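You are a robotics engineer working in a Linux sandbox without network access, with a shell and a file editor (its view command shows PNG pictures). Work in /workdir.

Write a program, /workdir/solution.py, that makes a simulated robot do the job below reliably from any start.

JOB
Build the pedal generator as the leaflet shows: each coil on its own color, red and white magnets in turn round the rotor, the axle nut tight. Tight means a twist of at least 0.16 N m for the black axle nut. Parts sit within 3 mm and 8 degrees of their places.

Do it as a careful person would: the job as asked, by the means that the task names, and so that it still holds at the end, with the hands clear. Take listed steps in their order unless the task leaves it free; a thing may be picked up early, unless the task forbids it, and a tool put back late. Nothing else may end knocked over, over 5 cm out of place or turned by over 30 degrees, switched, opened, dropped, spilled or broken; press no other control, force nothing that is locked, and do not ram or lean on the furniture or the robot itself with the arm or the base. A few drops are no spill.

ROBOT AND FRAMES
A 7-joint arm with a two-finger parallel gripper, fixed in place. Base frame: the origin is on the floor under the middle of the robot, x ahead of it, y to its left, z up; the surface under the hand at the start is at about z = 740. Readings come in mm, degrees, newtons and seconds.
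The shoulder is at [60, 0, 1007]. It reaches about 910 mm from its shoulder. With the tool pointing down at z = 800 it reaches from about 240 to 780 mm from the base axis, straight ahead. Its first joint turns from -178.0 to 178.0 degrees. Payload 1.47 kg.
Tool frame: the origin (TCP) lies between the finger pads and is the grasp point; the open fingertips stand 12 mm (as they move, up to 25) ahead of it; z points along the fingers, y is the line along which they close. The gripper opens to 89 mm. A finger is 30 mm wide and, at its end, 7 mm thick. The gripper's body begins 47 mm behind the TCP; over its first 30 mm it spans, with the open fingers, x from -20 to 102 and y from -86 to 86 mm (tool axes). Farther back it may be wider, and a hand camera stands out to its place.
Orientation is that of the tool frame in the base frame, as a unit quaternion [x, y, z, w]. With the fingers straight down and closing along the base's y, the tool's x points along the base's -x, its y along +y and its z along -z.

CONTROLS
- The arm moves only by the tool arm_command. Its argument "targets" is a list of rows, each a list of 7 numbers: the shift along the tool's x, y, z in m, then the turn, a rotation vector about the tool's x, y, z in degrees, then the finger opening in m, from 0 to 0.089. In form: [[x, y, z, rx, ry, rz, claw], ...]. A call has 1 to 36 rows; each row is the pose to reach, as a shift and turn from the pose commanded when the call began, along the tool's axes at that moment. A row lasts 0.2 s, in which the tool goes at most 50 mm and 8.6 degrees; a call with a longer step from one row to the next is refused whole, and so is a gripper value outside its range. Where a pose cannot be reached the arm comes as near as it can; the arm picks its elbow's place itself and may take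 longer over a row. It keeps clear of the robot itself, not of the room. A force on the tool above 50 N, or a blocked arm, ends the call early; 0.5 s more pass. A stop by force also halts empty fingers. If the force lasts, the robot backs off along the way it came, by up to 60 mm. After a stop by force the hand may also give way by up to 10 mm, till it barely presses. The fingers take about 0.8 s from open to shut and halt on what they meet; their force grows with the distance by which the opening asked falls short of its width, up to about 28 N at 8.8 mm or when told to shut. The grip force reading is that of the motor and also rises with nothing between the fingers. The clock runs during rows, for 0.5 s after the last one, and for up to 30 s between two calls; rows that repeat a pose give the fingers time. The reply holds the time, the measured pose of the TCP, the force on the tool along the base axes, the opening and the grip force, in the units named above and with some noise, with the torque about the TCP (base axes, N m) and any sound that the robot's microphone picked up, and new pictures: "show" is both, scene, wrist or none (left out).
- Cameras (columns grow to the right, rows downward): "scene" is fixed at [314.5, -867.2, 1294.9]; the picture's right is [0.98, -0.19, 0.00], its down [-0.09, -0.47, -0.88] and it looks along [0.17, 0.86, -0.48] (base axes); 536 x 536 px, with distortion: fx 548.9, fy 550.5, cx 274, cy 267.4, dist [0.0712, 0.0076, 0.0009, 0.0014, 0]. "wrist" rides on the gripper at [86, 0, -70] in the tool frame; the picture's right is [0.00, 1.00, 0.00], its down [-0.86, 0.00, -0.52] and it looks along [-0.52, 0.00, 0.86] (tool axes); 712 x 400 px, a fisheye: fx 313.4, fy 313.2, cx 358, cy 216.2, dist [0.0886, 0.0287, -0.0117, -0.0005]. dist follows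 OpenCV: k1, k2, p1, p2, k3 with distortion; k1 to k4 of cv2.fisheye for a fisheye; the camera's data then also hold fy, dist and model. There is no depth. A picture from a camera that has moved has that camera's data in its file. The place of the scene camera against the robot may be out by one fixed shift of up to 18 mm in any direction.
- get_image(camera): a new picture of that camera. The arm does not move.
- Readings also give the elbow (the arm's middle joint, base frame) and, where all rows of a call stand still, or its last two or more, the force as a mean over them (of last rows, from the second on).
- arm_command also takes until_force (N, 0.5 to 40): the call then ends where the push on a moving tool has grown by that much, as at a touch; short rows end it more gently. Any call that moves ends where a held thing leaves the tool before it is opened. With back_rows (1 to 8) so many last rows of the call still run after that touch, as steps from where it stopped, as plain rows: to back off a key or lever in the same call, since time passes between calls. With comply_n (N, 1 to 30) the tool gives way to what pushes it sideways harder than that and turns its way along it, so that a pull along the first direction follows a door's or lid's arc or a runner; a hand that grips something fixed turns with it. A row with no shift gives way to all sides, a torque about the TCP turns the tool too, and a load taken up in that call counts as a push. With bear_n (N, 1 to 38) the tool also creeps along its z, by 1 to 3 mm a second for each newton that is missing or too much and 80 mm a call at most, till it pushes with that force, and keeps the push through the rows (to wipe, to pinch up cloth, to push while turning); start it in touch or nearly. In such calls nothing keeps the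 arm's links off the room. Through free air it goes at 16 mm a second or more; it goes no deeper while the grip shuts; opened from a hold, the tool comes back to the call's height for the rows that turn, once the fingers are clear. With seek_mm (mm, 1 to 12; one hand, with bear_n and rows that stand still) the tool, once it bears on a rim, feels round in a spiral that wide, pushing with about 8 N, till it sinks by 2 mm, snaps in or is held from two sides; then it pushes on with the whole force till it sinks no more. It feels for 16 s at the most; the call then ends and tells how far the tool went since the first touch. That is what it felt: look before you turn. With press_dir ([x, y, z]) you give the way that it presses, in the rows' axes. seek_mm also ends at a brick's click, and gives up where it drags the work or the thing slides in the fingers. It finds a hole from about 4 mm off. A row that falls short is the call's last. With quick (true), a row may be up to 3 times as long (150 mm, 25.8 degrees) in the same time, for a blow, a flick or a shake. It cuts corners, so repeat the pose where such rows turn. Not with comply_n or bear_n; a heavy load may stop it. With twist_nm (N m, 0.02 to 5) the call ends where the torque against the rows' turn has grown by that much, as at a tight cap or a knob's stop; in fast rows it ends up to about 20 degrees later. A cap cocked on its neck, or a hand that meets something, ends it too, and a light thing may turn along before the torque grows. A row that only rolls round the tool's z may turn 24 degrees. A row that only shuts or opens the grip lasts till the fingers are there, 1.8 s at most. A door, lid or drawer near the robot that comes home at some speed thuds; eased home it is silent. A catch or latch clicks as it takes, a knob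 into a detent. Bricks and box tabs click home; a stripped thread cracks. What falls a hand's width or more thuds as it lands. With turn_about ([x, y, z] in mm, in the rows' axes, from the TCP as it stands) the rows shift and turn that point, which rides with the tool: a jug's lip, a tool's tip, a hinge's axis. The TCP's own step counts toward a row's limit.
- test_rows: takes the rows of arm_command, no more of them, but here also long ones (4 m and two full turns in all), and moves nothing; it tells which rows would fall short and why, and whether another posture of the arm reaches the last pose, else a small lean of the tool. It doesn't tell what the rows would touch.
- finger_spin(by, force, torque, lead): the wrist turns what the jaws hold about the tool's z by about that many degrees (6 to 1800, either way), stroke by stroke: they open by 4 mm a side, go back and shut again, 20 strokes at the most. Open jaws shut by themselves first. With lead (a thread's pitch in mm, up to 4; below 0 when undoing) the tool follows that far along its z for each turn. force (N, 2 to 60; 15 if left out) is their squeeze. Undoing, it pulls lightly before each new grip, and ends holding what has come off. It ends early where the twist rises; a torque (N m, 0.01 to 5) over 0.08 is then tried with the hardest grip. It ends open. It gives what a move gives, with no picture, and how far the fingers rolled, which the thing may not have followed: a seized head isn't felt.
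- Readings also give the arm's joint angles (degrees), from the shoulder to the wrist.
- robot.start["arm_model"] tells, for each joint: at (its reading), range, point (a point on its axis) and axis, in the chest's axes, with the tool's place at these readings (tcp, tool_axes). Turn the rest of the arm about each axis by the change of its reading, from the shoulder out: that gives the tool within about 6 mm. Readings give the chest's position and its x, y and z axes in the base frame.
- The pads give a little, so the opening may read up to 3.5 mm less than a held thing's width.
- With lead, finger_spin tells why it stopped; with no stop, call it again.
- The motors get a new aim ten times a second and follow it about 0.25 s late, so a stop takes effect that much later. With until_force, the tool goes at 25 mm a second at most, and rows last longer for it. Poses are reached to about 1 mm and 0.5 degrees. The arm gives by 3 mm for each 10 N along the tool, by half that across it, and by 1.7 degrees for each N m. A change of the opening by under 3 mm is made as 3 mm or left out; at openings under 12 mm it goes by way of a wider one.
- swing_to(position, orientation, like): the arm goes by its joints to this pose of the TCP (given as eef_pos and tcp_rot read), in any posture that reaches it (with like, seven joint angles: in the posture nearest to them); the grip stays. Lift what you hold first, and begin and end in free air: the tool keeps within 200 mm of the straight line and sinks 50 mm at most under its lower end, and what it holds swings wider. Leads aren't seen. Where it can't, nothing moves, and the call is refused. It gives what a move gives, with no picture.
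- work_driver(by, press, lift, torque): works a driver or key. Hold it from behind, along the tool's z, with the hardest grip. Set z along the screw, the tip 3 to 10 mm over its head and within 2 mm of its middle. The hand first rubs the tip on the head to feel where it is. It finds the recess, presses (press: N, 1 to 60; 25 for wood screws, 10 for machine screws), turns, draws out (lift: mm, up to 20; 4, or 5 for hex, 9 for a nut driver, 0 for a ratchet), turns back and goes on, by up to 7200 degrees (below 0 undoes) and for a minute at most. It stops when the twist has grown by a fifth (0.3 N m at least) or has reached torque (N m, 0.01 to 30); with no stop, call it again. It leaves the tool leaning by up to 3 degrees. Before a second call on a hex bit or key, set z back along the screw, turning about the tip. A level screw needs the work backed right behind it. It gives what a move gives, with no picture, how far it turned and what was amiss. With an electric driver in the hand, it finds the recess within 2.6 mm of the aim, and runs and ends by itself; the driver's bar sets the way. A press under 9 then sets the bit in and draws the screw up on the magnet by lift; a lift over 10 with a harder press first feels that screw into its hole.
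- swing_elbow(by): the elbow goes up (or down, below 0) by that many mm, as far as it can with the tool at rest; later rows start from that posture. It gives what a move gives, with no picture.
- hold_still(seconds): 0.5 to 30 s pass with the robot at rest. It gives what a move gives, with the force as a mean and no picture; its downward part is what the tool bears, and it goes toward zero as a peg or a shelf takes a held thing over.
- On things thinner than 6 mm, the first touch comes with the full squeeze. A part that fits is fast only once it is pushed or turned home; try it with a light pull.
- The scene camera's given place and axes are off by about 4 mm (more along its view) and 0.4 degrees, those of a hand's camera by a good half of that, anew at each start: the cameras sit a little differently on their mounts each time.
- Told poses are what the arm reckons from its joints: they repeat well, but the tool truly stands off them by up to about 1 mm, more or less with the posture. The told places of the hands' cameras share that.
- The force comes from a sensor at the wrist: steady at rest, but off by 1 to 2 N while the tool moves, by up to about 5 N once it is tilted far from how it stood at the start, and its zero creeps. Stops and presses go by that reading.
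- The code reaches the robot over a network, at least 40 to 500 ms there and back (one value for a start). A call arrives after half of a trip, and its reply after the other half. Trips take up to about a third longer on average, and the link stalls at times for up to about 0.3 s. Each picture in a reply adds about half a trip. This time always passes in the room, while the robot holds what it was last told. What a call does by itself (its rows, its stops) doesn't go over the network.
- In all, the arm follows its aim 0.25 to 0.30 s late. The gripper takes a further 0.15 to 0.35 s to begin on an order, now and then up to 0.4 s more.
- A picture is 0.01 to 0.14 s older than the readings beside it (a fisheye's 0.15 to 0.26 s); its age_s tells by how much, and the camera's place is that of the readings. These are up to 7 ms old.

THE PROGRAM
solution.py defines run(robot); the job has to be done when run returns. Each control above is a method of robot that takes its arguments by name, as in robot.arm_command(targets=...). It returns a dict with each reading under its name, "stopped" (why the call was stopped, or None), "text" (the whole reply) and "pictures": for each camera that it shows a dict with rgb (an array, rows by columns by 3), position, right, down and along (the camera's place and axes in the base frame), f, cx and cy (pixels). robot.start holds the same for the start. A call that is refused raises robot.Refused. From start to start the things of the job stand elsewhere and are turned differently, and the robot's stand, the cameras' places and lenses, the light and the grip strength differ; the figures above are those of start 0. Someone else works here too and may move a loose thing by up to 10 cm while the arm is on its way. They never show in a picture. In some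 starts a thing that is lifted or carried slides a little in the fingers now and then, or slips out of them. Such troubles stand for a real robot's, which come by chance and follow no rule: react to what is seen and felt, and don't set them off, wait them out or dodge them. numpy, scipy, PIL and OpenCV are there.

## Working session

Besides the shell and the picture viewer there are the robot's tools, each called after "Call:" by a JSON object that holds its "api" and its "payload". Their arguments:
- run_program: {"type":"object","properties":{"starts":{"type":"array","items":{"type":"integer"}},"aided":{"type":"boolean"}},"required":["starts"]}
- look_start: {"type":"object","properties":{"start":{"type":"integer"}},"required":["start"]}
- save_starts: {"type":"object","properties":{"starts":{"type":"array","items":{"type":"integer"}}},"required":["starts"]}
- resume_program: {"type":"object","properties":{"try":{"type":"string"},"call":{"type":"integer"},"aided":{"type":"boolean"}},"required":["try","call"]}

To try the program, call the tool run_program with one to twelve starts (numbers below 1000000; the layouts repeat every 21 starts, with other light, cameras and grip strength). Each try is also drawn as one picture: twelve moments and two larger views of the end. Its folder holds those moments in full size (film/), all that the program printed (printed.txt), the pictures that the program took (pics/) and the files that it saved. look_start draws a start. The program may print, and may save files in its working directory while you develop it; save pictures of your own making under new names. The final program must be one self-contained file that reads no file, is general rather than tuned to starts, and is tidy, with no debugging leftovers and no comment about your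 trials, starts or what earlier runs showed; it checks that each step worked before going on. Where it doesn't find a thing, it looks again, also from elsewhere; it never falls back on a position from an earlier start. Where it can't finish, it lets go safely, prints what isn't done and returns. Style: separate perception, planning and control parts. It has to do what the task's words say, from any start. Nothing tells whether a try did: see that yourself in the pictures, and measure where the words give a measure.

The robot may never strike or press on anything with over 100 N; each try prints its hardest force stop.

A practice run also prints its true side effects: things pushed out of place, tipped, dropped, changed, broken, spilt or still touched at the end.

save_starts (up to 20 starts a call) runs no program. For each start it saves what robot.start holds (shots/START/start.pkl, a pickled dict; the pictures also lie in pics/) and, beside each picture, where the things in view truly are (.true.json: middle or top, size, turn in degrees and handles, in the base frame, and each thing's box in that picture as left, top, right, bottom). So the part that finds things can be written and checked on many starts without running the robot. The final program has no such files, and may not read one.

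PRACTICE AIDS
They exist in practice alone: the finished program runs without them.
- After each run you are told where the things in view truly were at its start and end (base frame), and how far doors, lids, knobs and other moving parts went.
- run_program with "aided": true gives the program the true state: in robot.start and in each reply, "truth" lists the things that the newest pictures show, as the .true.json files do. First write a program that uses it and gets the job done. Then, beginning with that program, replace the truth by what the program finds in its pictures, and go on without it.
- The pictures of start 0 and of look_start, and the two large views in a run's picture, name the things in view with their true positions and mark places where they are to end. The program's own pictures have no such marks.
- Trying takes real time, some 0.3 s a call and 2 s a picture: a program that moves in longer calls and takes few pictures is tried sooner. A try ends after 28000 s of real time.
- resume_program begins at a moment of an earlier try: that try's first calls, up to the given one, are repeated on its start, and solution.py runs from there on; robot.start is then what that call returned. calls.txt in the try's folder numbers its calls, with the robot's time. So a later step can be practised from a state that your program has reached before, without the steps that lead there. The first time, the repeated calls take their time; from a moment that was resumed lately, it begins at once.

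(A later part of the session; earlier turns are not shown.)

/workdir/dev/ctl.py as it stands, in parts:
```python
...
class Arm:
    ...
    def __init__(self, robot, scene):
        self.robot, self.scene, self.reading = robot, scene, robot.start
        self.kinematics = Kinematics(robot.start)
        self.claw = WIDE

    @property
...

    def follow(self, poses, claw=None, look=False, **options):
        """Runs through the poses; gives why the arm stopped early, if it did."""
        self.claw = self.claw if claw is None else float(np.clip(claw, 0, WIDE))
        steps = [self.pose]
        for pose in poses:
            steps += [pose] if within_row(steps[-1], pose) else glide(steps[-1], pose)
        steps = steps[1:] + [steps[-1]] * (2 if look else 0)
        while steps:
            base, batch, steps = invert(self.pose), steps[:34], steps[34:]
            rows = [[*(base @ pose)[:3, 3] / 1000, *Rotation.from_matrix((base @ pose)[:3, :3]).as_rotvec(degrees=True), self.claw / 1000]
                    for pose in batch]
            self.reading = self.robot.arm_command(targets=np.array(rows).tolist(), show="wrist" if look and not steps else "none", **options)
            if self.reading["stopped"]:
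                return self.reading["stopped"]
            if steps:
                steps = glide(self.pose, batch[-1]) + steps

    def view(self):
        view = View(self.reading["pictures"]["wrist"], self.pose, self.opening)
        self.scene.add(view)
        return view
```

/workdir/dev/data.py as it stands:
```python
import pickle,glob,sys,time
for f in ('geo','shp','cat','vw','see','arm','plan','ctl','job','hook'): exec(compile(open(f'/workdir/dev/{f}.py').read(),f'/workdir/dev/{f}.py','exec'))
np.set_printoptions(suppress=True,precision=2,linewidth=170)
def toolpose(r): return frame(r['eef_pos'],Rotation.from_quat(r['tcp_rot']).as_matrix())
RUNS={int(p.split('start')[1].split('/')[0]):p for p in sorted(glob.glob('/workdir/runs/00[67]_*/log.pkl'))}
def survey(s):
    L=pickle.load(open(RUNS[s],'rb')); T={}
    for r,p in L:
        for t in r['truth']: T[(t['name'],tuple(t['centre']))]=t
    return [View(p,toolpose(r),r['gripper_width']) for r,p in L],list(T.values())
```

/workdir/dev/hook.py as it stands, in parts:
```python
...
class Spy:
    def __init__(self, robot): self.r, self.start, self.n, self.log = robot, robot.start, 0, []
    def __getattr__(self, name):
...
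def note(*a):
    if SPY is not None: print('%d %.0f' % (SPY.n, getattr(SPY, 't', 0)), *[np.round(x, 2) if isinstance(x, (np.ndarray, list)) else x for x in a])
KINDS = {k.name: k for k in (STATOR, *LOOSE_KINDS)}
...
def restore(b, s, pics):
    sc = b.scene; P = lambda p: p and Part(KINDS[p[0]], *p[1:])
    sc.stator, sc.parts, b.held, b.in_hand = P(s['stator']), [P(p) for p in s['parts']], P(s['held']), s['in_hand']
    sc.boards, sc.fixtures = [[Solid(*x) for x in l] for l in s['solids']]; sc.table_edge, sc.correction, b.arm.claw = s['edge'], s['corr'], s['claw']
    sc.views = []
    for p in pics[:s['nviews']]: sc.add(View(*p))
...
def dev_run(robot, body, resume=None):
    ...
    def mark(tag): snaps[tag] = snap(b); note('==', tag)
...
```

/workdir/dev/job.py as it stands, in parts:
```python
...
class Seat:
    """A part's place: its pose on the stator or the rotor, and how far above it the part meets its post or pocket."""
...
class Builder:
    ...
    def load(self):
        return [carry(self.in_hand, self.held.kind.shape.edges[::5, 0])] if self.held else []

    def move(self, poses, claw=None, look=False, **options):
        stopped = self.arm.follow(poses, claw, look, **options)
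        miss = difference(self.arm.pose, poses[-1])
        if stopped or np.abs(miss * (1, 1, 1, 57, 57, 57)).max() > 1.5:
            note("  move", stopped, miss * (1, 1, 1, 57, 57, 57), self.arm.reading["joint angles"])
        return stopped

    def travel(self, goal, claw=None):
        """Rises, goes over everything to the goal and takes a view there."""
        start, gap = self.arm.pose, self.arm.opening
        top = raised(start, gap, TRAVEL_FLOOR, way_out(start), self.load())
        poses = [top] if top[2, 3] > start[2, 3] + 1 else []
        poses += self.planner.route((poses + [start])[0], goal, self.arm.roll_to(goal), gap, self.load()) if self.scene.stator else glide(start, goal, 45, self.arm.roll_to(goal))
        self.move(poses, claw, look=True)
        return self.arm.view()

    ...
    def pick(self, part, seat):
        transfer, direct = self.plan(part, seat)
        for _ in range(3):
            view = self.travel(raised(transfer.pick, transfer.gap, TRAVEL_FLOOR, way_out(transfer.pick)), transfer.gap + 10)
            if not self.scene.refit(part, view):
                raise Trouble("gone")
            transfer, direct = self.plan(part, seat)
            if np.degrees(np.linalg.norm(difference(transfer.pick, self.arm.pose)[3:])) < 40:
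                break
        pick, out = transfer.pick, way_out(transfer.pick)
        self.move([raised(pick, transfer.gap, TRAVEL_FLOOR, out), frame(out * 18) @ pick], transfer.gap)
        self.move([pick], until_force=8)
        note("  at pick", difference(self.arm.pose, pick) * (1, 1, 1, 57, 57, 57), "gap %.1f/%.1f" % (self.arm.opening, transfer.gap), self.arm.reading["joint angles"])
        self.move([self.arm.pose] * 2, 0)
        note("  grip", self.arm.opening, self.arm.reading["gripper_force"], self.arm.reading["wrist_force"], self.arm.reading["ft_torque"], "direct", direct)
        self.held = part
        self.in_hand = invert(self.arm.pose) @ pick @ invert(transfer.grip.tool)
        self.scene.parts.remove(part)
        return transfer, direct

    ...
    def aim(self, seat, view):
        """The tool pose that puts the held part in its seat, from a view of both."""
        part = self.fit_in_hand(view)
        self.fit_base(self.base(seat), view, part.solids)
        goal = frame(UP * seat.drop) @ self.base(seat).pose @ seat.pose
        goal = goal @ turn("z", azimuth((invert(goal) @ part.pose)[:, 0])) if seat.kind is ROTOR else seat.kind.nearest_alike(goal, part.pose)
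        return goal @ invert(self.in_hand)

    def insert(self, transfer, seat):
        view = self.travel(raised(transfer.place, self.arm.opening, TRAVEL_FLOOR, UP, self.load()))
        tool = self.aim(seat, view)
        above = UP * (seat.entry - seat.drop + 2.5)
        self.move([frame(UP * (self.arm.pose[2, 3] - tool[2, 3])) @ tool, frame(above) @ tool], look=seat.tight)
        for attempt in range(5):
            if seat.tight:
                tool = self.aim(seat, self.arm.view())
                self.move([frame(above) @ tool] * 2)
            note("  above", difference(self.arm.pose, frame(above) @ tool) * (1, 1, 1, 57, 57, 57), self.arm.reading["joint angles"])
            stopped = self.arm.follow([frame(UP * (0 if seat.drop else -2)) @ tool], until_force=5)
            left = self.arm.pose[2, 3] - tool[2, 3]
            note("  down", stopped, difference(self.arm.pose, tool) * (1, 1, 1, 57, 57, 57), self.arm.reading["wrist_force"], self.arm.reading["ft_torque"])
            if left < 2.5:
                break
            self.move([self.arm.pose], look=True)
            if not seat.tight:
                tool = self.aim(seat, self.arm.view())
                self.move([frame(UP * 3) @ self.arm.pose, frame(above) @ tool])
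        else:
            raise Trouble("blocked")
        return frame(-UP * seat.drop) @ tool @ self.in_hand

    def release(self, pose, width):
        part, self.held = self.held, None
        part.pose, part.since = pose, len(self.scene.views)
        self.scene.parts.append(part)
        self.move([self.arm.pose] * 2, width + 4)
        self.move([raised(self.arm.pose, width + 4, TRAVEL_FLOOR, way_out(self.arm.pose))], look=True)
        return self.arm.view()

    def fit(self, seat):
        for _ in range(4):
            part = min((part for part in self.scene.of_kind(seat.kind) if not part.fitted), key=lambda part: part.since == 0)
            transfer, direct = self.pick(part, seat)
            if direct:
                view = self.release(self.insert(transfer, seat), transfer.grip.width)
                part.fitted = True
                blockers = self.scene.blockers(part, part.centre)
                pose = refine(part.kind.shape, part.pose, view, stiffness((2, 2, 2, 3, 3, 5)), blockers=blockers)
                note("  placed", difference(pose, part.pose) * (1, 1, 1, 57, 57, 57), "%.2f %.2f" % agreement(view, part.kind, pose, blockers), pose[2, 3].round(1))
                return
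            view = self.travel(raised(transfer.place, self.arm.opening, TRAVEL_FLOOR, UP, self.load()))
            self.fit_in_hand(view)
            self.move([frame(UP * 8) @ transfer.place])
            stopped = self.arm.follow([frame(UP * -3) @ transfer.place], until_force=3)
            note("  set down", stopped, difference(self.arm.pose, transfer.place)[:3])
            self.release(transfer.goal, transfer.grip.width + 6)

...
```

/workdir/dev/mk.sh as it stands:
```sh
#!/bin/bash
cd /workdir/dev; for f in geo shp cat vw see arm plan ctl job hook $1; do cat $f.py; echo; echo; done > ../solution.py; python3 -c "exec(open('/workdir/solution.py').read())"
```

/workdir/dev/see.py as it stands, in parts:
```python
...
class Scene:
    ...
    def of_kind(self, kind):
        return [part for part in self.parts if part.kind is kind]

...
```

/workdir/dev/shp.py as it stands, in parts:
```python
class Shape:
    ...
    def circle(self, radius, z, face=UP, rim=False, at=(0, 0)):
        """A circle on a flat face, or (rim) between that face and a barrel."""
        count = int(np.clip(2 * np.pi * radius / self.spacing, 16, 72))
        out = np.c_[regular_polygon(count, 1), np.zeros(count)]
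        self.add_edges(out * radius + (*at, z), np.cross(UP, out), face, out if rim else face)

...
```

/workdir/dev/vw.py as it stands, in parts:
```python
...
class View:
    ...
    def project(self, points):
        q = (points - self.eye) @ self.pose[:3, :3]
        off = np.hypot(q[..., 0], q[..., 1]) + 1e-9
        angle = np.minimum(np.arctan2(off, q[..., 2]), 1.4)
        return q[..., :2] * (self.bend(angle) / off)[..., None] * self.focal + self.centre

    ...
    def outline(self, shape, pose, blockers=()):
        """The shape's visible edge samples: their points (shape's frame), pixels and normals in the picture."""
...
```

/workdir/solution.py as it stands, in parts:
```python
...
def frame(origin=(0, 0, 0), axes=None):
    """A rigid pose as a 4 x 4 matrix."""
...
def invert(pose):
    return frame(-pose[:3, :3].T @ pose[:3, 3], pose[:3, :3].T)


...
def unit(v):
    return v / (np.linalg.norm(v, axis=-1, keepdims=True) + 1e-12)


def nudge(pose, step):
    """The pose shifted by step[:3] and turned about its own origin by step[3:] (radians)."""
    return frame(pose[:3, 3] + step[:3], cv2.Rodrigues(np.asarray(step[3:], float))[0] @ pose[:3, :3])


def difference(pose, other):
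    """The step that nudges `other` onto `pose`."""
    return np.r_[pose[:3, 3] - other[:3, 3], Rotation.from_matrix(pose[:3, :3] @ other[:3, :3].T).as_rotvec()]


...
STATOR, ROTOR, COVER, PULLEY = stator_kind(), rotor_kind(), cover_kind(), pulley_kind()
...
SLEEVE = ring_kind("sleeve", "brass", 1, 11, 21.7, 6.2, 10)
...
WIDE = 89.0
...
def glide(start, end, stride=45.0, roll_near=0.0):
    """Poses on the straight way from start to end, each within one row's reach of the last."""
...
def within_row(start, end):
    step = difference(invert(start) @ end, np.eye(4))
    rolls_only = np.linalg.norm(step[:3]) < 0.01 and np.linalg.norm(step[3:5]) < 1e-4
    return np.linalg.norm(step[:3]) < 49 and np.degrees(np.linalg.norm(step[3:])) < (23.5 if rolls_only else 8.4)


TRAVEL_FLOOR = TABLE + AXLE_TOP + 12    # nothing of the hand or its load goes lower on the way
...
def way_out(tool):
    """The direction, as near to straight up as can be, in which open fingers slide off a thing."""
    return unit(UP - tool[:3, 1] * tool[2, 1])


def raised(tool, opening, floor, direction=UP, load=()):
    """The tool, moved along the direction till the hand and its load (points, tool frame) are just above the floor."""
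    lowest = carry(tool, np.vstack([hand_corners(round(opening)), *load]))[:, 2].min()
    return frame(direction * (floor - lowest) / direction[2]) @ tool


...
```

```bash
cd /workdir/runs/009_start31; head -27 printed.txt | cut -c1-120; cat pics/*012_wrist.json 2>/dev/null | head -c 700; ls pics | head -5
```

```text
11 26 start [0. 0. 0. 0. 0. 0.] 
12 27 hold [ 0.   0.  -0.1  0.   0.   0. ] 
13 29 hold [ 0.   0.  -0.1  0.   0.   0. ] 
13 29       stator [-0.35  0.79]
14 30 move (10, 0, 0) [-0.23  0.07  0.12  0.11  0.02  0.11] 
15 31   hold [-0.51 -0.03 -0.08  0.    0.    0.  ] 
15 31       stator [-0.05  0.86]
16 32 move (-10, 0, 0) [ 0.53  0.3  -0.1  -0.02  0.11  0.  ] 
17 33   hold [0.59 0.43 0.   0.   0.   0.  ] 
17 33       stator [-0.27  0.91]
18 34 move (0, 10, 0) [-0.34  0.21 -0.08  0.11  0.02  0.  ] 
19 35   hold [-0.47  0.27 -0.08  0.    0.    0.  ] 
19 35       stator [-0.22  1.09]
20 36 move (0, -10, 0) [-0.2   0.25  0.    0.    0.    0.  ] 
21 37   hold [-0.27  0.43  0.    0.    0.    0.  ] 
21 37       stator [-0.06  1.05]
22 38 move (0, 0, 10) [-0.32 -0.35  0.4   0.    0.    0.  ] 
23 40   hold [-0.18  0.13  0.1   0.    0.    0.  ] 
23 40       stator [-0.16  0.74]
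24 41 move (0, 0, -10) [ 0.24  0.51 -0.2  -0.02  0.11  0.11] 
25 42   hold [ 0.21  0.29 -0.1   0.    0.    0.  ] 
25 42       stator [-0.3   0.97]
26 44   hold [ 0.21  0.29 -0.1   0.    0.    0.  ] 
26 44       stator [-0.27  0.92]
27 46 step (0.3, 0, 0) [-0.09  0.29  0.    0.    0.    0.  ] 
28 46 step (0.3, 0, 0) [-0.39  0.29  0.    0.    0.    0.  ] 
29 47 step (0.3, 0, 0) [0.41 0.48 0.2  0.   0.   0.  ] 
013_wrist.json
013_wrist.png
014_wrist.json
014_wrist.png
018_wrist.json
```

```bash
cd /workdir/dev
python3 - <<'E'
c=open('ctl.py').read()
a=c.index('    def follow('); b=c.index('    def view(')
c=c[:a]+'''    def follow(self, poses, claw=None, look=False, **options):
        """Runs through the poses; gives why the arm stopped early, if it did."""
        self.claw = self.claw if claw is None else float(np.clip(claw, 0, WIDE))
        steps = [self.aim]
        for pose in poses:
            steps += [pose] if within_row(steps[-1], pose) else glide(steps[-1], pose)
        steps = steps[1:] + [steps[-1]] * (2 if look else 0)
        while steps:
            batch, steps = steps[:36], steps[36:]
            rows = [difference(invert(self.aim) @ pose, np.eye(4)) for pose in batch]
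            rows = [[*row[:3] / 1000, *np.degrees(row[3:]), self.claw / 1000] for row in rows]
            self.reading = self.robot.arm_command(targets=np.array(rows).tolist(), show="wrist" if look and not steps else "none", **options)
            self.track(batch[-1], options)
            if self.reading["stopped"]:
                return self.reading["stopped"]
            if steps:
                steps = glide(self.aim, batch[-1])[:-1] + steps if not within_row(self.aim, steps[0]) else steps

    def track(self, goal, options):
        """Keeps up with the pose that the robot takes as commanded, from which the next rows count."""
        if self.reading["stopped"] and "until_force" in options:
            way = unit(goal[:3, 3] - self.aim[:3, 3])
            goal = frame(way * (way @ difference(self.pose, goal)[:3])) @ goal
        miss = difference(self.pose, goal)
        close = np.linalg.norm(miss[:3]) < 2 and np.degrees(np.linalg.norm(miss[3:])) < 0.8 and set(options) <= {"until_force"}
        self.aim = nudge(goal, 0.15 * miss) if close else self.pose

'''+c[b:]
c=c.replace("        self.claw = WIDE\n","        self.claw, self.aim = WIDE, self.pose\n")
open('ctl.py','w').write(c)
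j=open('job.py').read()
j=j.replace("self.move([self.arm.pose] * 2, 0)","self.move([self.arm.aim] * 2, 0)").replace("self.move([self.arm.pose], look=True)","self.move([self.arm.aim], look=True)").replace("self.move([self.arm.pose] * 2, width + 4)","self.move([self.arm.aim] * 2, width + 4)")
j=j.replace("start, gap = self.arm.pose, self.arm.opening","start, gap = self.arm.aim, self.arm.opening").replace("raised(self.arm.pose, width + 4, TRAVEL_FLOOR, way_out(self.arm.pose))","raised(self.arm.aim, width + 4, TRAVEL_FLOOR, way_out(self.arm.aim))")
j=j.replace("@ tool], until_force=5)","@ tool], until_force=15 if seat.kind in (SLEEVE, ROTOR) else 5)").replace('''note("  down", stopped,''','''note("  down", bool(stopped),''').replace('note("  set down", stopped,','note("  set down", bool(stopped),')
open('job.py','w').write(j)
E
cat > r3.py <<'E'
def run(robot):
    def body(b, mark):
        seats = [Seat(KINDS[a], KINDS[c], *r) for a, c, *r in b.extra]
        for k in range(6, 11):
            mark('%d' % k); note(seats[k].kind.name); b.fit(seats[k])
        mark('11')
    dev_run(robot, body, ('/workdir/runs/008_start31/log.pkl', '6'))
E
./mk.sh r3; sed -n 64,68p ../runs/008_start31/calls.txt; sed -n 8,12p ../runs/008_start31/calls.txt
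```

```text
64 148.2 s arm_command
65 149.7 s arm_command
66 151.4 s arm_command
67 154.0 s arm_command
68 156.0 s arm_command
8 19.8 s arm_command
9 22.2 s arm_command
10 39.0 s arm_command
11 41.0 s arm_command
12 42.4 s arm_command
```

Call:
{"api": "resume_program", "payload": {"try": "008_start31", "call": 66}}

```text
start 31: the program ran to its end; ended at 152 s after 0 calls; force stops 0; side effects: none; picture: runs/010_start31/film.png
truly, at the start (base frame, mm): stator plate middle [542.0, -73.0, 794.0], turned -88.0 degrees; yellow coil middle [555.0, 185.0, 758.0], turned -90.0 degrees; green coil middle [656.0, 142.0, 758.0], turned 2.0 degrees; blue coil middle [630.0, 273.0, 758.0], turned 43.0 degrees; yellow coil middle [371.0, 129.0, 750.0], turned -163.0 degrees; green coil middle [426.0, 140.0, 750.0], turned -7.0 degrees; blue coil middle [501.0, 260.0, 758.0], turned -90.0 degrees; brass axle sleeve middle [452.0, 50.0, 751.0], turned -86.0 degrees; magnet rotor middle [741.0, 273.0, 772.0], turned -96.0 degrees; north magnet middle [566.0, -225.0, 756.0], turned -143.0 degrees; south magnet middle [627.0, -212.0, 756.0], turned -158.0 degrees; north magnet middle [706.0, -268.0, 756.0], turned 169.0 degrees; south magnet middle [493.0, -204.0, 753.0], turned -47.0 degrees; north magnet middle [508.0, -357.0, 756.0], turned 80.0 degrees; south magnet middle [364.0, -237.0, 748.0], turned -22.0 degrees; north magnet middle [351.0, -358.0, 748.0], turned -126.0 degrees
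truly, at the end (base frame, mm): stator plate middle [542.0, -73.0, 794.0], turned -88.0 degrees; yellow coil middle [544.0, -119.0, 763.0], turned -127.0 degrees; green coil middle [501.0, -52.0, 763.0], turned 57.0 degrees; blue coil middle [581.0, -48.0, 763.0], turned 18.0 degrees; yellow coil middle [541.0, -27.0, 763.0], turned 178.0 degrees; green coil middle [582.0, -95.0, 763.0], turned -45.0 degrees; blue coil middle [503.0, -98.0, 763.0], turned 179.0 degrees; brass axle sleeve middle [452.0, 50.0, 751.0], turned -86.0 degrees; magnet rotor middle [741.0, 273.0, 772.0], turned -96.0 degrees; north magnet middle [566.0, -225.0, 756.0], turned -143.0 degrees; south magnet middle [627.0, -212.0, 756.0], turned -158.0 degrees; north magnet middle [706.0, -268.0, 756.0], turned 169.0 degrees; south magnet middle [493.0, -204.0, 753.0], turned -47.0 degrees; north magnet middle [508.0, -357.0, 756.0], turned 80.0 degrees; south magnet middle [364.0, -237.0, 748.0], turned -22.0 degrees; north magnet middle [351.0, -358.0, 748.0], turned -126.0 degrees
Traceback (most recent call last):
  File "solution.py", line 1395, in dev_run
    try: body(b, mark)
         ~~~~^^^^^^^^^
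  File "solution.py", line 1404, in body
    mark('%d' % k); note(seats[k].kind.name); b.fit(seats[k])
    ~~~~^^^^^^^^^^
  File "solution.py", line 1394, in mark
    def mark(tag): snaps[tag] = snap(b); note('==', tag)
                                         ~~~~^^^^^^^^^^^
  File "solution.py", line 1372, in note
    if SPY is not None: print('%d %.0f' % (SPY.n, getattr(SPY, 't', 0)), *[np.round(x, 2) if isinstance(x, (np.ndarray, list)) else x for x in a])
                              ~~~~~~~~~~^~~~~~~~~~~~~~~~~~~~~~~~~~~~~~~
TypeError: must be real number, not function
```

```bash
cd /workdir/dev; sed -i 's/self.r, self.start, self.n, self.log = robot, robot.start, 0, \[\]/self.r, self.start, self.n, self.t = robot, robot.start, 0, 0/' hook.py; ./mk.sh r3
```

```text
(no output)
```

Call:
{"api": "resume_program", "payload": {"try": "008_start31", "call": 66}}

```text
start 31: the program ran to its end; ended at 244 s after 48 calls; force stops 0; side effects: gen magnet is still touched; picture: runs/011_start31/film.png
truly, at the start (base frame, mm): stator plate middle [542.0, -73.0, 794.0], turned -88.0 degrees; yellow coil middle [555.0, 185.0, 758.0], turned -90.0 degrees; green coil middle [656.0, 142.0, 758.0], turned 2.0 degrees; blue coil middle [630.0, 273.0, 758.0], turned 43.0 degrees; yellow coil middle [371.0, 129.0, 750.0], turned -163.0 degrees; green coil middle [426.0, 140.0, 750.0], turned -7.0 degrees; blue coil middle [501.0, 260.0, 758.0], turned -90.0 degrees; brass axle sleeve middle [452.0, 50.0, 751.0], turned -86.0 degrees; magnet rotor middle [741.0, 273.0, 772.0], turned -96.0 degrees; north magnet middle [566.0, -225.0, 756.0], turned -143.0 degrees; south magnet middle [627.0, -212.0, 756.0], turned -158.0 degrees; north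 magnet middle [706.0, -268.0, 756.0], turned 169.0 degrees; south magnet middle [493.0, -204.0, 753.0], turned -47.0 degrees; north magnet middle [508.0, -357.0, 756.0], turned 80.0 degrees; south magnet middle [364.0, -237.0, 748.0], turned -22.0 degrees; north magnet middle [351.0, -358.0, 748.0], turned -126.0 degrees
truly, at the end (base frame, mm): stator plate middle [542.0, -73.0, 794.0], turned -88.0 degrees; yellow coil middle [544.0, -119.0, 763.0], turned -127.0 degrees; blue coil middle [581.0, -48.0, 763.0], turned 18.0 degrees; green coil middle [582.0, -95.0, 763.0], turned -45.0 degrees; blue coil middle [503.0, -98.0, 763.0], turned 179.0 degrees; magnet rotor middle [542.0, -73.0, 800.0], turned -107.0 degrees; north magnet middle [588.0, -64.0, 794.0], turned -168.0 degrees; south magnet middle [627.0, -212.0, 756.0], turned -158.0 degrees; north magnet middle [706.0, -268.0, 756.0], turned 169.0 degrees; south magnet middle [493.0, -204.0, 753.0], turned -47.0 degrees; north magnet middle [508.0, -357.0, 756.0], turned 80.0 degrees; south magnet middle [364.0, -237.0, 748.0], turned -22.0 degrees; north magnet middle [351.0, -358.0, 748.0], turned -126.0 degrees; south magnet middle [436.0, -316.0, 748.0], turned 72.0 degrees; steel keeper disc middle [685.0, -388.0, 755.0], turned -153.0 degrees; teal drive pulley middle [713.0, -200.0, 756.0], turned 173.0 degrees
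t [ 0.6   0.73 -0.  ] tilt 0>0 score 0.63 1.00
96 217   at pick [-0.08 -0.91  0.84 -0.    0.   -0.24] gap 27.6/28.0 [-51.3  34.1  30.1 107.5 -23.5  44.6 -45.6]
97 219   grip 14.0 27.6 [ 0.3 -0.1  0.1] [-0.01  0.03  0.  ] direct True
98 221   in hand [-1.4   0.   -0.02  0.    0.5  -0.03] 0.44 0.35
98 221   base [ 0.29 -0.17  0.    0.   -0.   -0.49] 0.32 0.57
99 223   in hand [ 0.72 -0.    0.03 -0.01 -0.09  0.06] 0.51 0.35
99 223   base [-0.05 -0.24 -0.    0.    0.   -0.  ] 0.34 0.36
100 225   above [-0.16 -0.33 -0.22 -0.21  0.14 -0.17] [-37.7  26.3  33.5 112.  -19.6  47.9  -5.9]
101 226   down True [-0.26 -0.63  6.68 -0.21  0.14 -0.17] [ 0.  -0.3  0.5] [0.06 0.04 0.  ]
102 228   in hand [-0.45 -0.    0.   -0.01 -0.16  0.07] 0.51 0.35
102 228   base [ 0.6   0.   -0.   -0.    0.   -0.56] 0.33 0.36
103 229   above [ 0.21  0.45 -1.42  0.12  0.11  0.44] [-37.7  26.5  33.4 112.  -19.3  47.4  -6.3]
104 231   down True [0.51 0.15 6.68 0.12 0.11 0.21] [ 0.4 -0.2  0.7] [0.03 0.05 0.  ]
105 232   in hand [ 0.48 -0.    0.02 -0.   -0.03  0.02] 0.49 0.35
105 232   base [-0.31  0.15 -0.    0.    0.    0.46] 0.33 0.32
106 233   above [-0.13  0.14 -0.84  0.11  0.13  0.08] [-37.7  26.2  33.4 112.3 -19.2  47.4  -6.6]
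107 235   down True [ 0.17 -0.26  6.56  0.11  0.13  0.08] [0.  0.1 0.8] [0.04 0.05 0.  ]
108 236   in hand [ 0.03  0.    0.01 -0.   -0.18  0.05] 0.52 0.35
108 236   base [ 0.29 -0.34 -0.   -0.    0.   -0.32] 0.32 0.36
109 237   above [-0.33  0.36 -0.05 -0.22 -0.18 -0.11] [-37.4  25.7  33.  112.8 -19.1  46.7  -6.1]
110 239   down True [-0.13 -0.24  6.65 -0.22 -0.18 -0.11] [0.2 0.  0.5] [ 0.04  0.07 -0.01]
111 240   in hand [-0.3  -0.    0.01 -0.   -0.07  0.02] 0.49 0.35
111 240   base [-0.26  0.24 -0.   -0.    0.   -0.4 ] 0.31 0.35
112 241   above [ 0.   -0.61  0.04 -0.24 -0.11  0.27] [-37.3  25.7  32.8 112.7 -19.   46.7  -6.2]
113 243   down True [ 0.4  -0.31  6.54 -0.24 -0.11  0.27] [ 0.  -0.1  0.3] [0.05 0.04 0.  ]
Traceback (most recent call last):
  File "solution.py", line 1395, in dev_run
    try: body(b, mark)
         ~~~~^^^^^^^^^
  File "solution.py", line 1404, in body
    mark('%d' % k); note(seats[k].kind.name); b.fit(seats[k])
                                              ~~~~~^^^^^^^^^^
  File "solution.py", line 1338, in fit
    view = self.release(self.insert(transfer, seat), transfer.grip.width)
                        ~~~~~~~~~~~^^^^^^^^^^^^^^^^
  File "solution.py", line 1322, in insert
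    raise Trouble("blocked")
<run_path>.Trouble: blocked
```

```bash
cd /workdir/runs/011_start31; head -34 printed.txt | cut -c1-150; cd ../../dev; cat > lg.py <<'E'
from data import *
def loadlog(run):
    L=pickle.load(open(glob.glob(f'/workdir/runs/{run}*/log.pkl')[0],'rb')); b=Builder(type('R',(),dict(start=L['start']))); last=list(L['snaps'].values())[-1]
    restore(b,dict(last,nviews=len(L['pics'])),L['pics']); return b,L
def over(v,items,c,w=200,size=600):
    k=size/w; M=np.array([[k,0,size/2-k*c[0]],[0,k,size/2-k*c[1]]]); im=cv2.warpAffine(v.rgb,M,(size,size),flags=cv2.INTER_CUBIC)
    for i,(kind,pose) in enumerate(items):
        for p in v.outline(kind.shape,pose)[1]: cv2.circle(im,tuple(np.round(M@[*p,1]).astype(int)),1,[(255,0,255),(0,255,255),(255,255,0)][i%3],-1)
    return im
E
python3 - <<'E'
from lg import *
b,L=loadlog('011'); V=b.scene.views; R=b.scene.of_kind(ROTOR)[0]
cv2.imwrite('/tmp/a.png',np.vstack([np.hstack([V[-7].rgb,V[-1].rgb]),np.hstack([over(V[-7],[(ROTOR,R.pose)],V[-7].project(R.centre-[0,0,15]),260,712),over(V[-1],[],(358,270),160,712)])])[...,::-1])
E
```

```text
66 0 == 6
66 0 sleeve
67 154 refit sleeve [-0.22 -0.97 -0.  ] tilt 0>0 score 0.66 1.00
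69 158   at pick [-0.09  0.28 -0.16  0.   -0.11  0.22] gap 35.6/36.0 [-23.5   8.2  29.7 144.8  -8.5  28.3   9.2]
70 159   grip 22.1 27.8 [ 0.1 -0.5 -0.2] [0.04 0.03 0.01] direct True
71 162   in hand [ 0.03  0.93  0.01  0.03 -0.12  0.01] 0.43 0.80
71 162   base [ 0.64  0.31  0.    0.   -0.    0.02] 0.78 0.75
72 163   above [-0.17 -0.34 -0.01 -0.05  0.01  0.  ] [-30.3   8.9  22.4 120.6  -4.5  51.    7.8]
73 167   down False [-0.37  0.16 -0.01 -0.18 -0.09 -0.  ] [ 0.1 -0.3 -0.3] [0.01 0.03 0.  ]
75 170   placed [-0.11  0.08 -0.32  0.55 -0.23 -0.15] 0.63 0.55 753.2
75 170 == 7
75 170 rotor
76 173 refit rotor [-0.37 -0.45 -0.05] tilt 6>6 score 0.73 1.00
77 177   move None [ 0.57 -0.56  1.68  0.19 -0.1  -0.08] [  5.3  59.4  28.1  60.4 -25.   55.    7.7]
78 178   at pick [ 1.1  -0.1   1.46  0.05 -0.03  0.05] gap 46.0/46.3 [  5.7  61.1  27.4  60.3 -25.3  53.4   7.8]
79 181   move None [ 0.83 -0.18  1.74  0.18 -0.1  -0.09] [  5.6  60.9  27.4  60.6 -25.3  53.2   7.9]
79 181   grip 32.0 28.5 [ 1.  -0.3  2. ] [-0.02 -0.02 -0.02] direct False
80 184   in hand [ 0.49  0.29 -0.52 -0.05  0.45  0.54] 0.34 0.66
82 187   set down True [-0.07  0.72  1.96]
85 193 refit rotor [-0.85  0.48 -0.  ] tilt 0>0 score 0.63 1.00
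87 196   at pick [-0.29 -0.6  -0.13 -0.   -0.    0.02] gap 46.8/46.3 [-10.4  20.9  56.5 135.9 -30.4  36.1  22.3]
88 198   grip 32.0 27.7 [0.4 0.2 0. ] [-0.01 -0.03  0.03] direct True
89 202   in hand [ 0.77  0.18 -0.39  0.07 -0.08  0.47] 0.34 0.69
89 202   base [-0.37  0.61  0.   -0.   -0.    0.09] 0.80 0.29
90 203   above [-0.23 -0.15 -0.31  0.16  0.11  0.11] [-48.2  10.2  41.  119.8  -8.2  52.8 -16.5]
91 207   down False [ 0.07 -0.35 -0.01  0.06 -0.02 -0.  ] [-1.3 -0.2  2.5] [0.06 0.04 0.01]
93 210   move None [-0.35  0.97 -2.   -0.1  -0.01 -0.  ] [-46.3  11.2  39.2 121.   -9.2  50.5 -15.7]
93 210   placed [-0.06 -0.63  0.1   0.07  0.05 -0.33] 0.36 0.84 775.3
93 210 == 8
93 210 red magnet
94 213 refit red magnet [ 0.6   0.73 -0.  ] tilt 0>0 score 0.63 1.00
96 217   at pick [-0.08 -0.91  0.84 -0.    0.   -0.24] gap 27.6/28.0 [-51.3  34.1  30.1 107.5 -23.5  44.6 -45.6]
97 219   grip 14.0 27.6 [ 0.3 -0.1  0.1] [-0.01  0.03  0.  ] direct True
98 221   in hand [-1.4   0.   -0.02  0.    0.5  -0.03] 0.44 0.35
```

View /tmp/a.png

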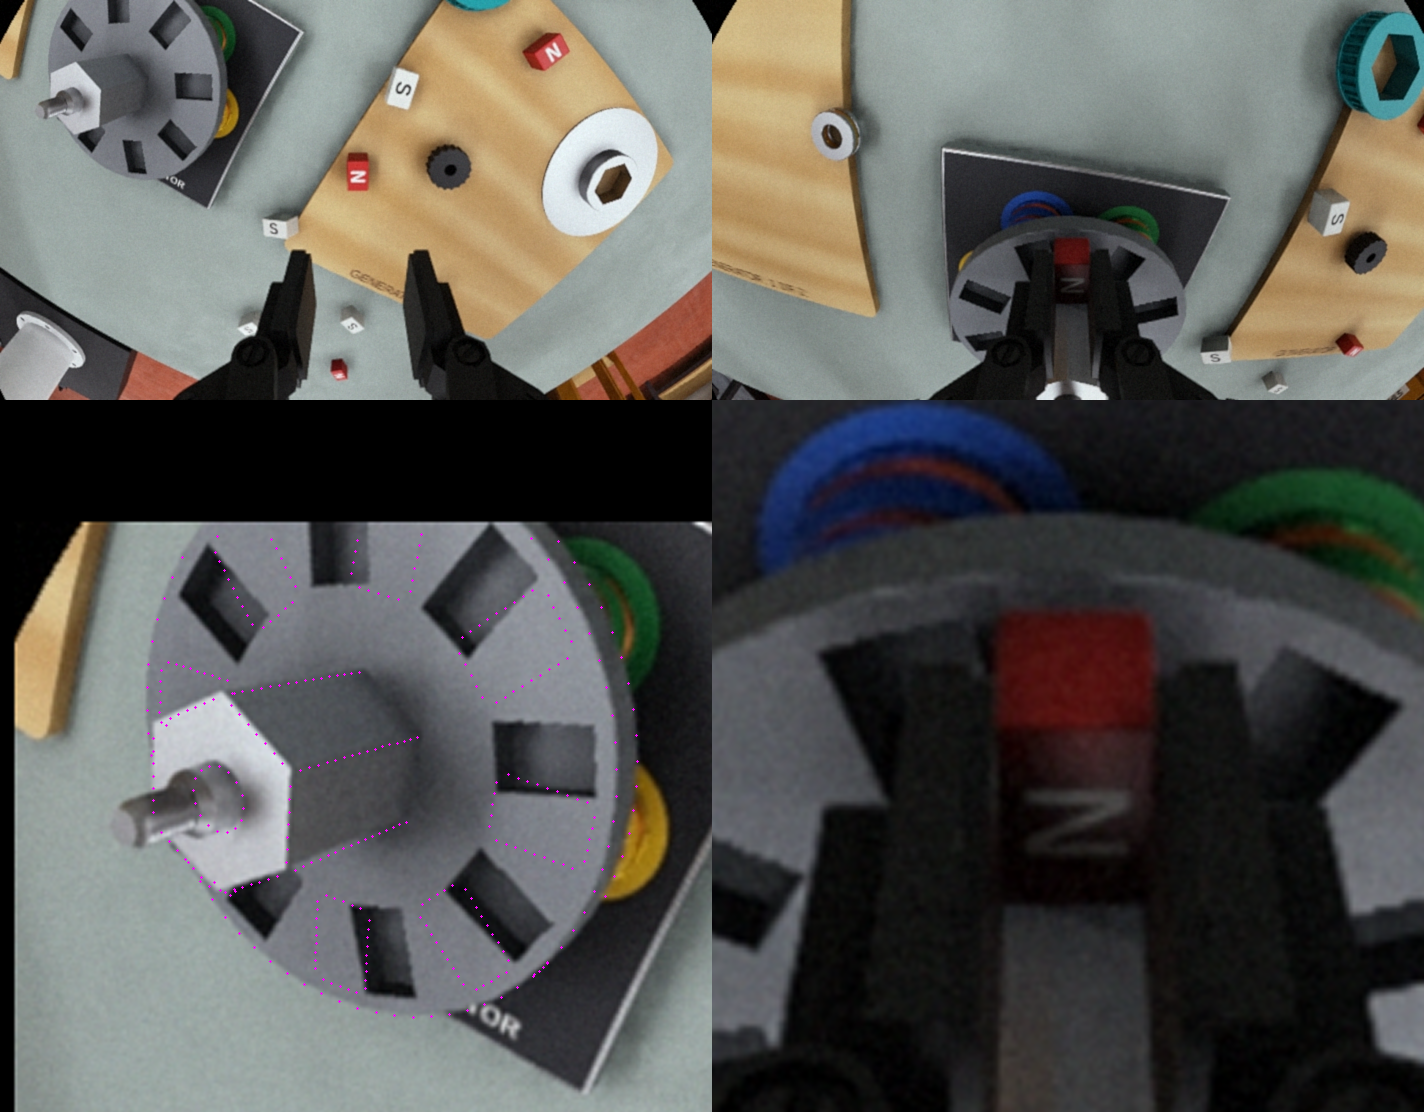

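```bash
cd /workdir/dev; ls -la; cat mk.sh; wc -l *.py; cat geo.py shp.py
```

```text
total 47160
drwxr-xr-x 3 agent agent     4096 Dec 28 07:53 .
drwxr-xr-x 7 agent agent     4096 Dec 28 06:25 ..
-rw-r--r-- 1 agent agent     4521 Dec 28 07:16 arm.py
-rw-r--r-- 1 agent agent      276 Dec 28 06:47 cal0.pkl
-rw-r--r-- 1 agent agent     2042 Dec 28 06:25 cam.py
-rw-r--r-- 1 agent agent     4454 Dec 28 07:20 cat.py
-rw-r--r-- 1 agent agent     2822 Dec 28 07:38 ctl.py
-rw-r--r-- 1 agent agent      665 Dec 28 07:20 data.py
-rw-r--r-- 1 agent agent     1775 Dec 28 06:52 e3.py
-rw-r--r-- 1 agent agent     4616 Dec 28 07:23 geo.py
-rw-r--r-- 1 agent agent     2263 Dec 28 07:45 hook.py
-rw-r--r-- 1 agent agent    10965 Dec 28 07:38 job.py
-rw-r--r-- 1 agent agent      639 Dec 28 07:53 lg.py
-rw-r--r-- 1 agent agent 48019614 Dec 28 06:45 log0.pkl
-rwxr-xr-x 1 agent agent      187 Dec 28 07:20 mk.sh
drwxr-xr-x 2 agent agent     4096 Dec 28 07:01 old
-rw-r--r-- 1 agent agent    11651 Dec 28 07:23 plan.py
-rw-r--r-- 1 agent agent      309 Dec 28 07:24 r1.py
-rw-r--r-- 1 agent agent     1540 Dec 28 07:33 r2.py
-rw-r--r-- 1 agent agent      299 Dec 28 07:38 r3.py
-rw-r--r-- 1 agent agent     4945 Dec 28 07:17 scene12.pkl
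-rw-r--r-- 1 agent agent     4905 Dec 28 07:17 scene22.pkl
-rw-r--r-- 1 agent agent     4937 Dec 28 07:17 scene23.pkl
-rw-r--r-- 1 agent agent     4846 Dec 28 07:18 scene24.pkl
-rw-r--r-- 1 agent agent     4766 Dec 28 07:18 scene25.pkl
-rw-r--r-- 1 agent agent     4822 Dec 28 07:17 scene26.pkl
-rw-r--r-- 1 agent agent     4766 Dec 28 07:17 scene27.pkl
-rw-r--r-- 1 agent agent     4806 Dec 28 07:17 scene29.pkl
-rw-r--r-- 1 agent agent     4798 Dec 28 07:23 scene30.pkl
-rw-r--r-- 1 agent agent     4854 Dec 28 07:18 scene31.pkl
-rw-r--r-- 1 agent agent     4814 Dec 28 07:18 scene32.pkl
-rw-r--r-- 1 agent agent     4921 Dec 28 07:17 scene7.pkl
-rw-r--r-- 1 agent agent    20353 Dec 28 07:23 see.py
-rw-r--r-- 1 agent agent     2839 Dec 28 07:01 shp.py
-rw-r--r-- 1 agent agent     1294 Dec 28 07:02 t1.py
-rw-r--r-- 1 agent agent     1191 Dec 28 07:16 t2.py
-rw-r--r-- 1 agent agent      610 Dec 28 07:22 t3.py
-rw-r--r-- 1 agent agent      397 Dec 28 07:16 t4.py
-rw-r--r-- 1 agent agent     1628 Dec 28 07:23 t5.py
-rw-r--r-- 1 agent agent      247 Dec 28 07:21 t6.py
-rw-r--r-- 1 agent agent     7573 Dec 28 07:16 vw.py
#!/bin/bash
cd /workdir/dev; for f in geo shp cat vw see arm plan ctl job hook $1; do cat $f.py; echo; echo; done > ../solution.py; python3 -c "exec(open('/workdir/solution.py').read())"
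   83 arm.py
   38 cam.py
  123 cat.py
   61 ctl.py
   10 data.py
   22 e3.py
  134 geo.py
   37 hook.py
  189 job.py
    9 lg.py
  214 plan.py
    7 r1.py
   22 r2.py
    7 r3.py
  352 see.py
   54 shp.py
   16 t1.py
   18 t2.py
    9 t3.py
    5 t4.py
   22 t5.py
    3 t6.py
  132 vw.py
 1567 total
from dataclasses import dataclass
from functools import cache, cached_property

import cv2
import numpy as np
from scipy.optimize import least_squares
from scipy.spatial import ConvexHull
from scipy.spatial.transform import Rotation

UP = np.array([0.0, 0.0, 1.0])


def frame(origin=(0, 0, 0), axes=None):
    """A rigid pose as a 4 x 4 matrix."""
    pose = np.eye(4)
    pose[:3, 3] = origin
    if axes is not None:
        pose[:3, :3] = axes
    return pose


def turn(axis, degrees):
    """A pure rotation about 'x', 'y', 'z' or a unit vector."""
    axis = np.eye(3)["xyz".index(axis)] if isinstance(axis, str) else np.asarray(axis)
    return frame(axes=cv2.Rodrigues(axis * np.radians(degrees))[0])


def shift(x=0.0, y=0.0, z=0.0):
    return frame((x, y, z))


def invert(pose):
    return frame(-pose[:3, :3].T @ pose[:3, 3], pose[:3, :3].T)


def carry(pose, points):
    return np.asarray(points) @ pose[:3, :3].T + pose[:3, 3]


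def unit(v):
    return v / (np.linalg.norm(v, axis=-1, keepdims=True) + 1e-12)


def nudge(pose, step):
    """The pose shifted by step[:3] and turned about its own origin by step[3:] (radians)."""
    return frame(pose[:3, 3] + step[:3], cv2.Rodrigues(np.asarray(step[3:], float))[0] @ pose[:3, :3])


def difference(pose, other):
    """The step that nudges `other` onto `pose`."""
    return np.r_[pose[:3, 3] - other[:3, 3], Rotation.from_matrix(pose[:3, :3] @ other[:3, :3].T).as_rotvec()]


def angle_between(a, b):
    return np.degrees(np.arccos(np.clip(unit(a) @ unit(b), -1, 1)))


def azimuth(v):
    return np.degrees(np.arctan2(v[1], v[0]))


def wrap(degrees, period=360):
    return (degrees + period / 2) % period - period / 2


class Solid:
    """A box, or a cylinder along its z, given by its pose and half sizes."""

    def __init__(self, pose, half, round_=False):
        self.pose, self.half, self.round = pose, np.asarray(half, float), round_

    def moved(self, pose):
        return Solid(pose @ self.pose, self.half, self.round)

    def local(self, points):
        return (points - self.pose[:3, 3]) @ self.pose[:3, :3]

    def corners(self):
        return carry(self.pose, (np.array(list(np.ndindex(2, 2, 2))) * 2 - 1) * self.half)

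    def surface(self, spacing):
        """Points spread over its faces."""
        counts = np.int32(np.ceil(2 * self.half / spacing)) + 1
        grid = np.stack(np.meshgrid(*[np.linspace(-1, 1, count) for count in counts]), -1).reshape(-1, 3)
        grid = grid[np.abs(grid).max(1) > 0.999]
        if self.round:
            grid[:, :2] = unit(grid[:, :2]) * np.abs(grid[:, :2]).max(1, keepdims=True)
        return carry(self.pose, grid * self.half)

    def distance(self, points):
        q = np.abs(self.local(points))
        if self.round:
            q = np.stack([np.hypot(q[..., 0], q[..., 1]), q[..., 2]], -1) - self.half[1:]
        else:
            q = q - self.half
        return np.linalg.norm(np.maximum(q, 0), axis=-1) + np.minimum(q.max(-1), 0)

    def hides(self, points, eye, margin):
        """Which of the points this solid, grown by the margin, hides from the eye."""
        start = self.local(points)
        way = self.local(eye) - start + 1e-9
        half = np.maximum(self.half + margin, 0.01)
        a, b = (-half - start) / way, (half - start) / way
        enter, leave = np.minimum(a, b).max(-1), np.maximum(a, b).min(-1)
        if self.round:
            square = (way[..., :2] ** 2).sum(-1)
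            middle = -(start[..., :2] * way[..., :2]).sum(-1) / square
            root = np.sqrt(np.maximum(middle ** 2 - ((start[..., :2] ** 2).sum(-1) - half[0] ** 2) / square, 0))
            enter, leave = np.maximum(enter, middle - root), np.minimum(leave, middle + root)
        return np.maximum(enter, 0) < np.minimum(leave, 1)


def box(low, high):
    low, high = np.array(low, float), np.array(high, float)
    return Solid(frame((low + high) / 2), np.abs(high - low) / 2)


def cylinder(radius, z0, z1, x=0.0, y=0.0):
    return Solid(shift(x, y, (z0 + z1) / 2), (radius, radius, abs(z1 - z0) / 2), True)


def regular_polygon(corners, radius, phase=0.0):
    angles = np.radians(phase) + np.arange(corners) * 2 * np.pi / corners
    return radius * np.stack([np.cos(angles), np.sin(angles)], 1)


def hexagon(across_flats):
    """A hexagon with corners on the x axis and flats facing along y."""
    return regular_polygon(6, across_flats / np.sqrt(3))


def rectangle(length, width, x=0.0, bearing=0.0):
    corners = np.array([[1, 1], [-1, 1], [-1, -1], [1, -1]]) * (length / 2, width / 2) + (x, 0)
    return corners @ turn("z", bearing)[:2, :2].T
class Shape:
    """A thing's solids, and its edges as samples: point, tangent and the normals of the two faces that meet there."""

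    def __init__(self, spacing=2.5):
        self.spacing, self.solids = spacing, []
        self.edges, self.smooth = np.zeros((0, 4, 3)), np.zeros(0, bool)

    def add_edges(self, *columns, smooth=False):
        edges = np.stack(np.broadcast_arrays(*columns), 1)
        self.edges, self.smooth = np.vstack([self.edges, edges]), np.r_[self.smooth, [smooth] * len(edges)]

    def circle(self, radius, z, face=UP, rim=False, at=(0, 0)):
        """A circle on a flat face, or (rim) between that face and a barrel."""
        count = int(np.clip(2 * np.pi * radius / self.spacing, 16, 72))
        out = np.c_[regular_polygon(count, 1), np.zeros(count)]
        self.add_edges(out * radius + (*at, z), np.cross(UP, out), face, out if rim else face)

    def line(self, start, end, face, other, smooth=False):
        count = max(3, int(np.linalg.norm(end - start) / self.spacing))
        along = np.linspace(0, 1, count + 2)[1:-1, None]
        self.add_edges(start + along * (end - start), unit(end - start), face, other, smooth=smooth)

    def outline(self, corners, z, face=UP, rim=False):
        corners = np.c_[corners, np.full(len(corners), z)]
        for start, end in zip(corners, np.roll(corners, -1, 0)):
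            self.line(start, end, face, unit(np.cross(end - start, UP)) if rim else face)

    def walls(self, corners, z0, z1, smooth=False):
        flat = np.c_[corners, np.zeros(len(corners))]
        sides = unit(np.cross(np.roll(flat, -1, 0) - flat, UP))
        for corner, side, other in zip(flat, sides, np.roll(sides, 1, 0)):
            self.line(corner + z0 * UP, corner + z1 * UP, side, other, smooth)

    def barrel(self, radius, z0, z1, foot=True):
        self.solids.append(cylinder(radius, z0, z1))
        self.circle(radius, z1, UP, True)
        if foot:
            self.circle(radius, z0, -UP, True)
        if z1 - z0 > 5:
            self.walls(regular_polygon(40, radius), z0, z1, smooth=True)

    def facing(self, eyes):
        """Which edge samples are turned to each eye (in the shape's frame); smooth walls count where they graze."""
        sight = unit(eyes[..., None, :] - self.edges[:, 0])
        one, other = (sight * self.edges[:, 2]).sum(-1), (sight * self.edges[:, 3]).sum(-1)
        grazed = (one * other < 0) & (np.abs(sight[..., 2]) < 0.95)
        return np.where(self.smooth, grazed, np.maximum(one, other) > 0.17)

    def visible(self, eye):
        points, tangents = self.edges[self.facing(eye), :2].transpose(1, 0, 2)
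        if len(self.solids) > 1:
            seen = ~np.any([solid.hides(points, eye, -0.5) for solid in self.solids], 0)
            points, tangents = points[seen], tangents[seen]
        return points, tangents
```

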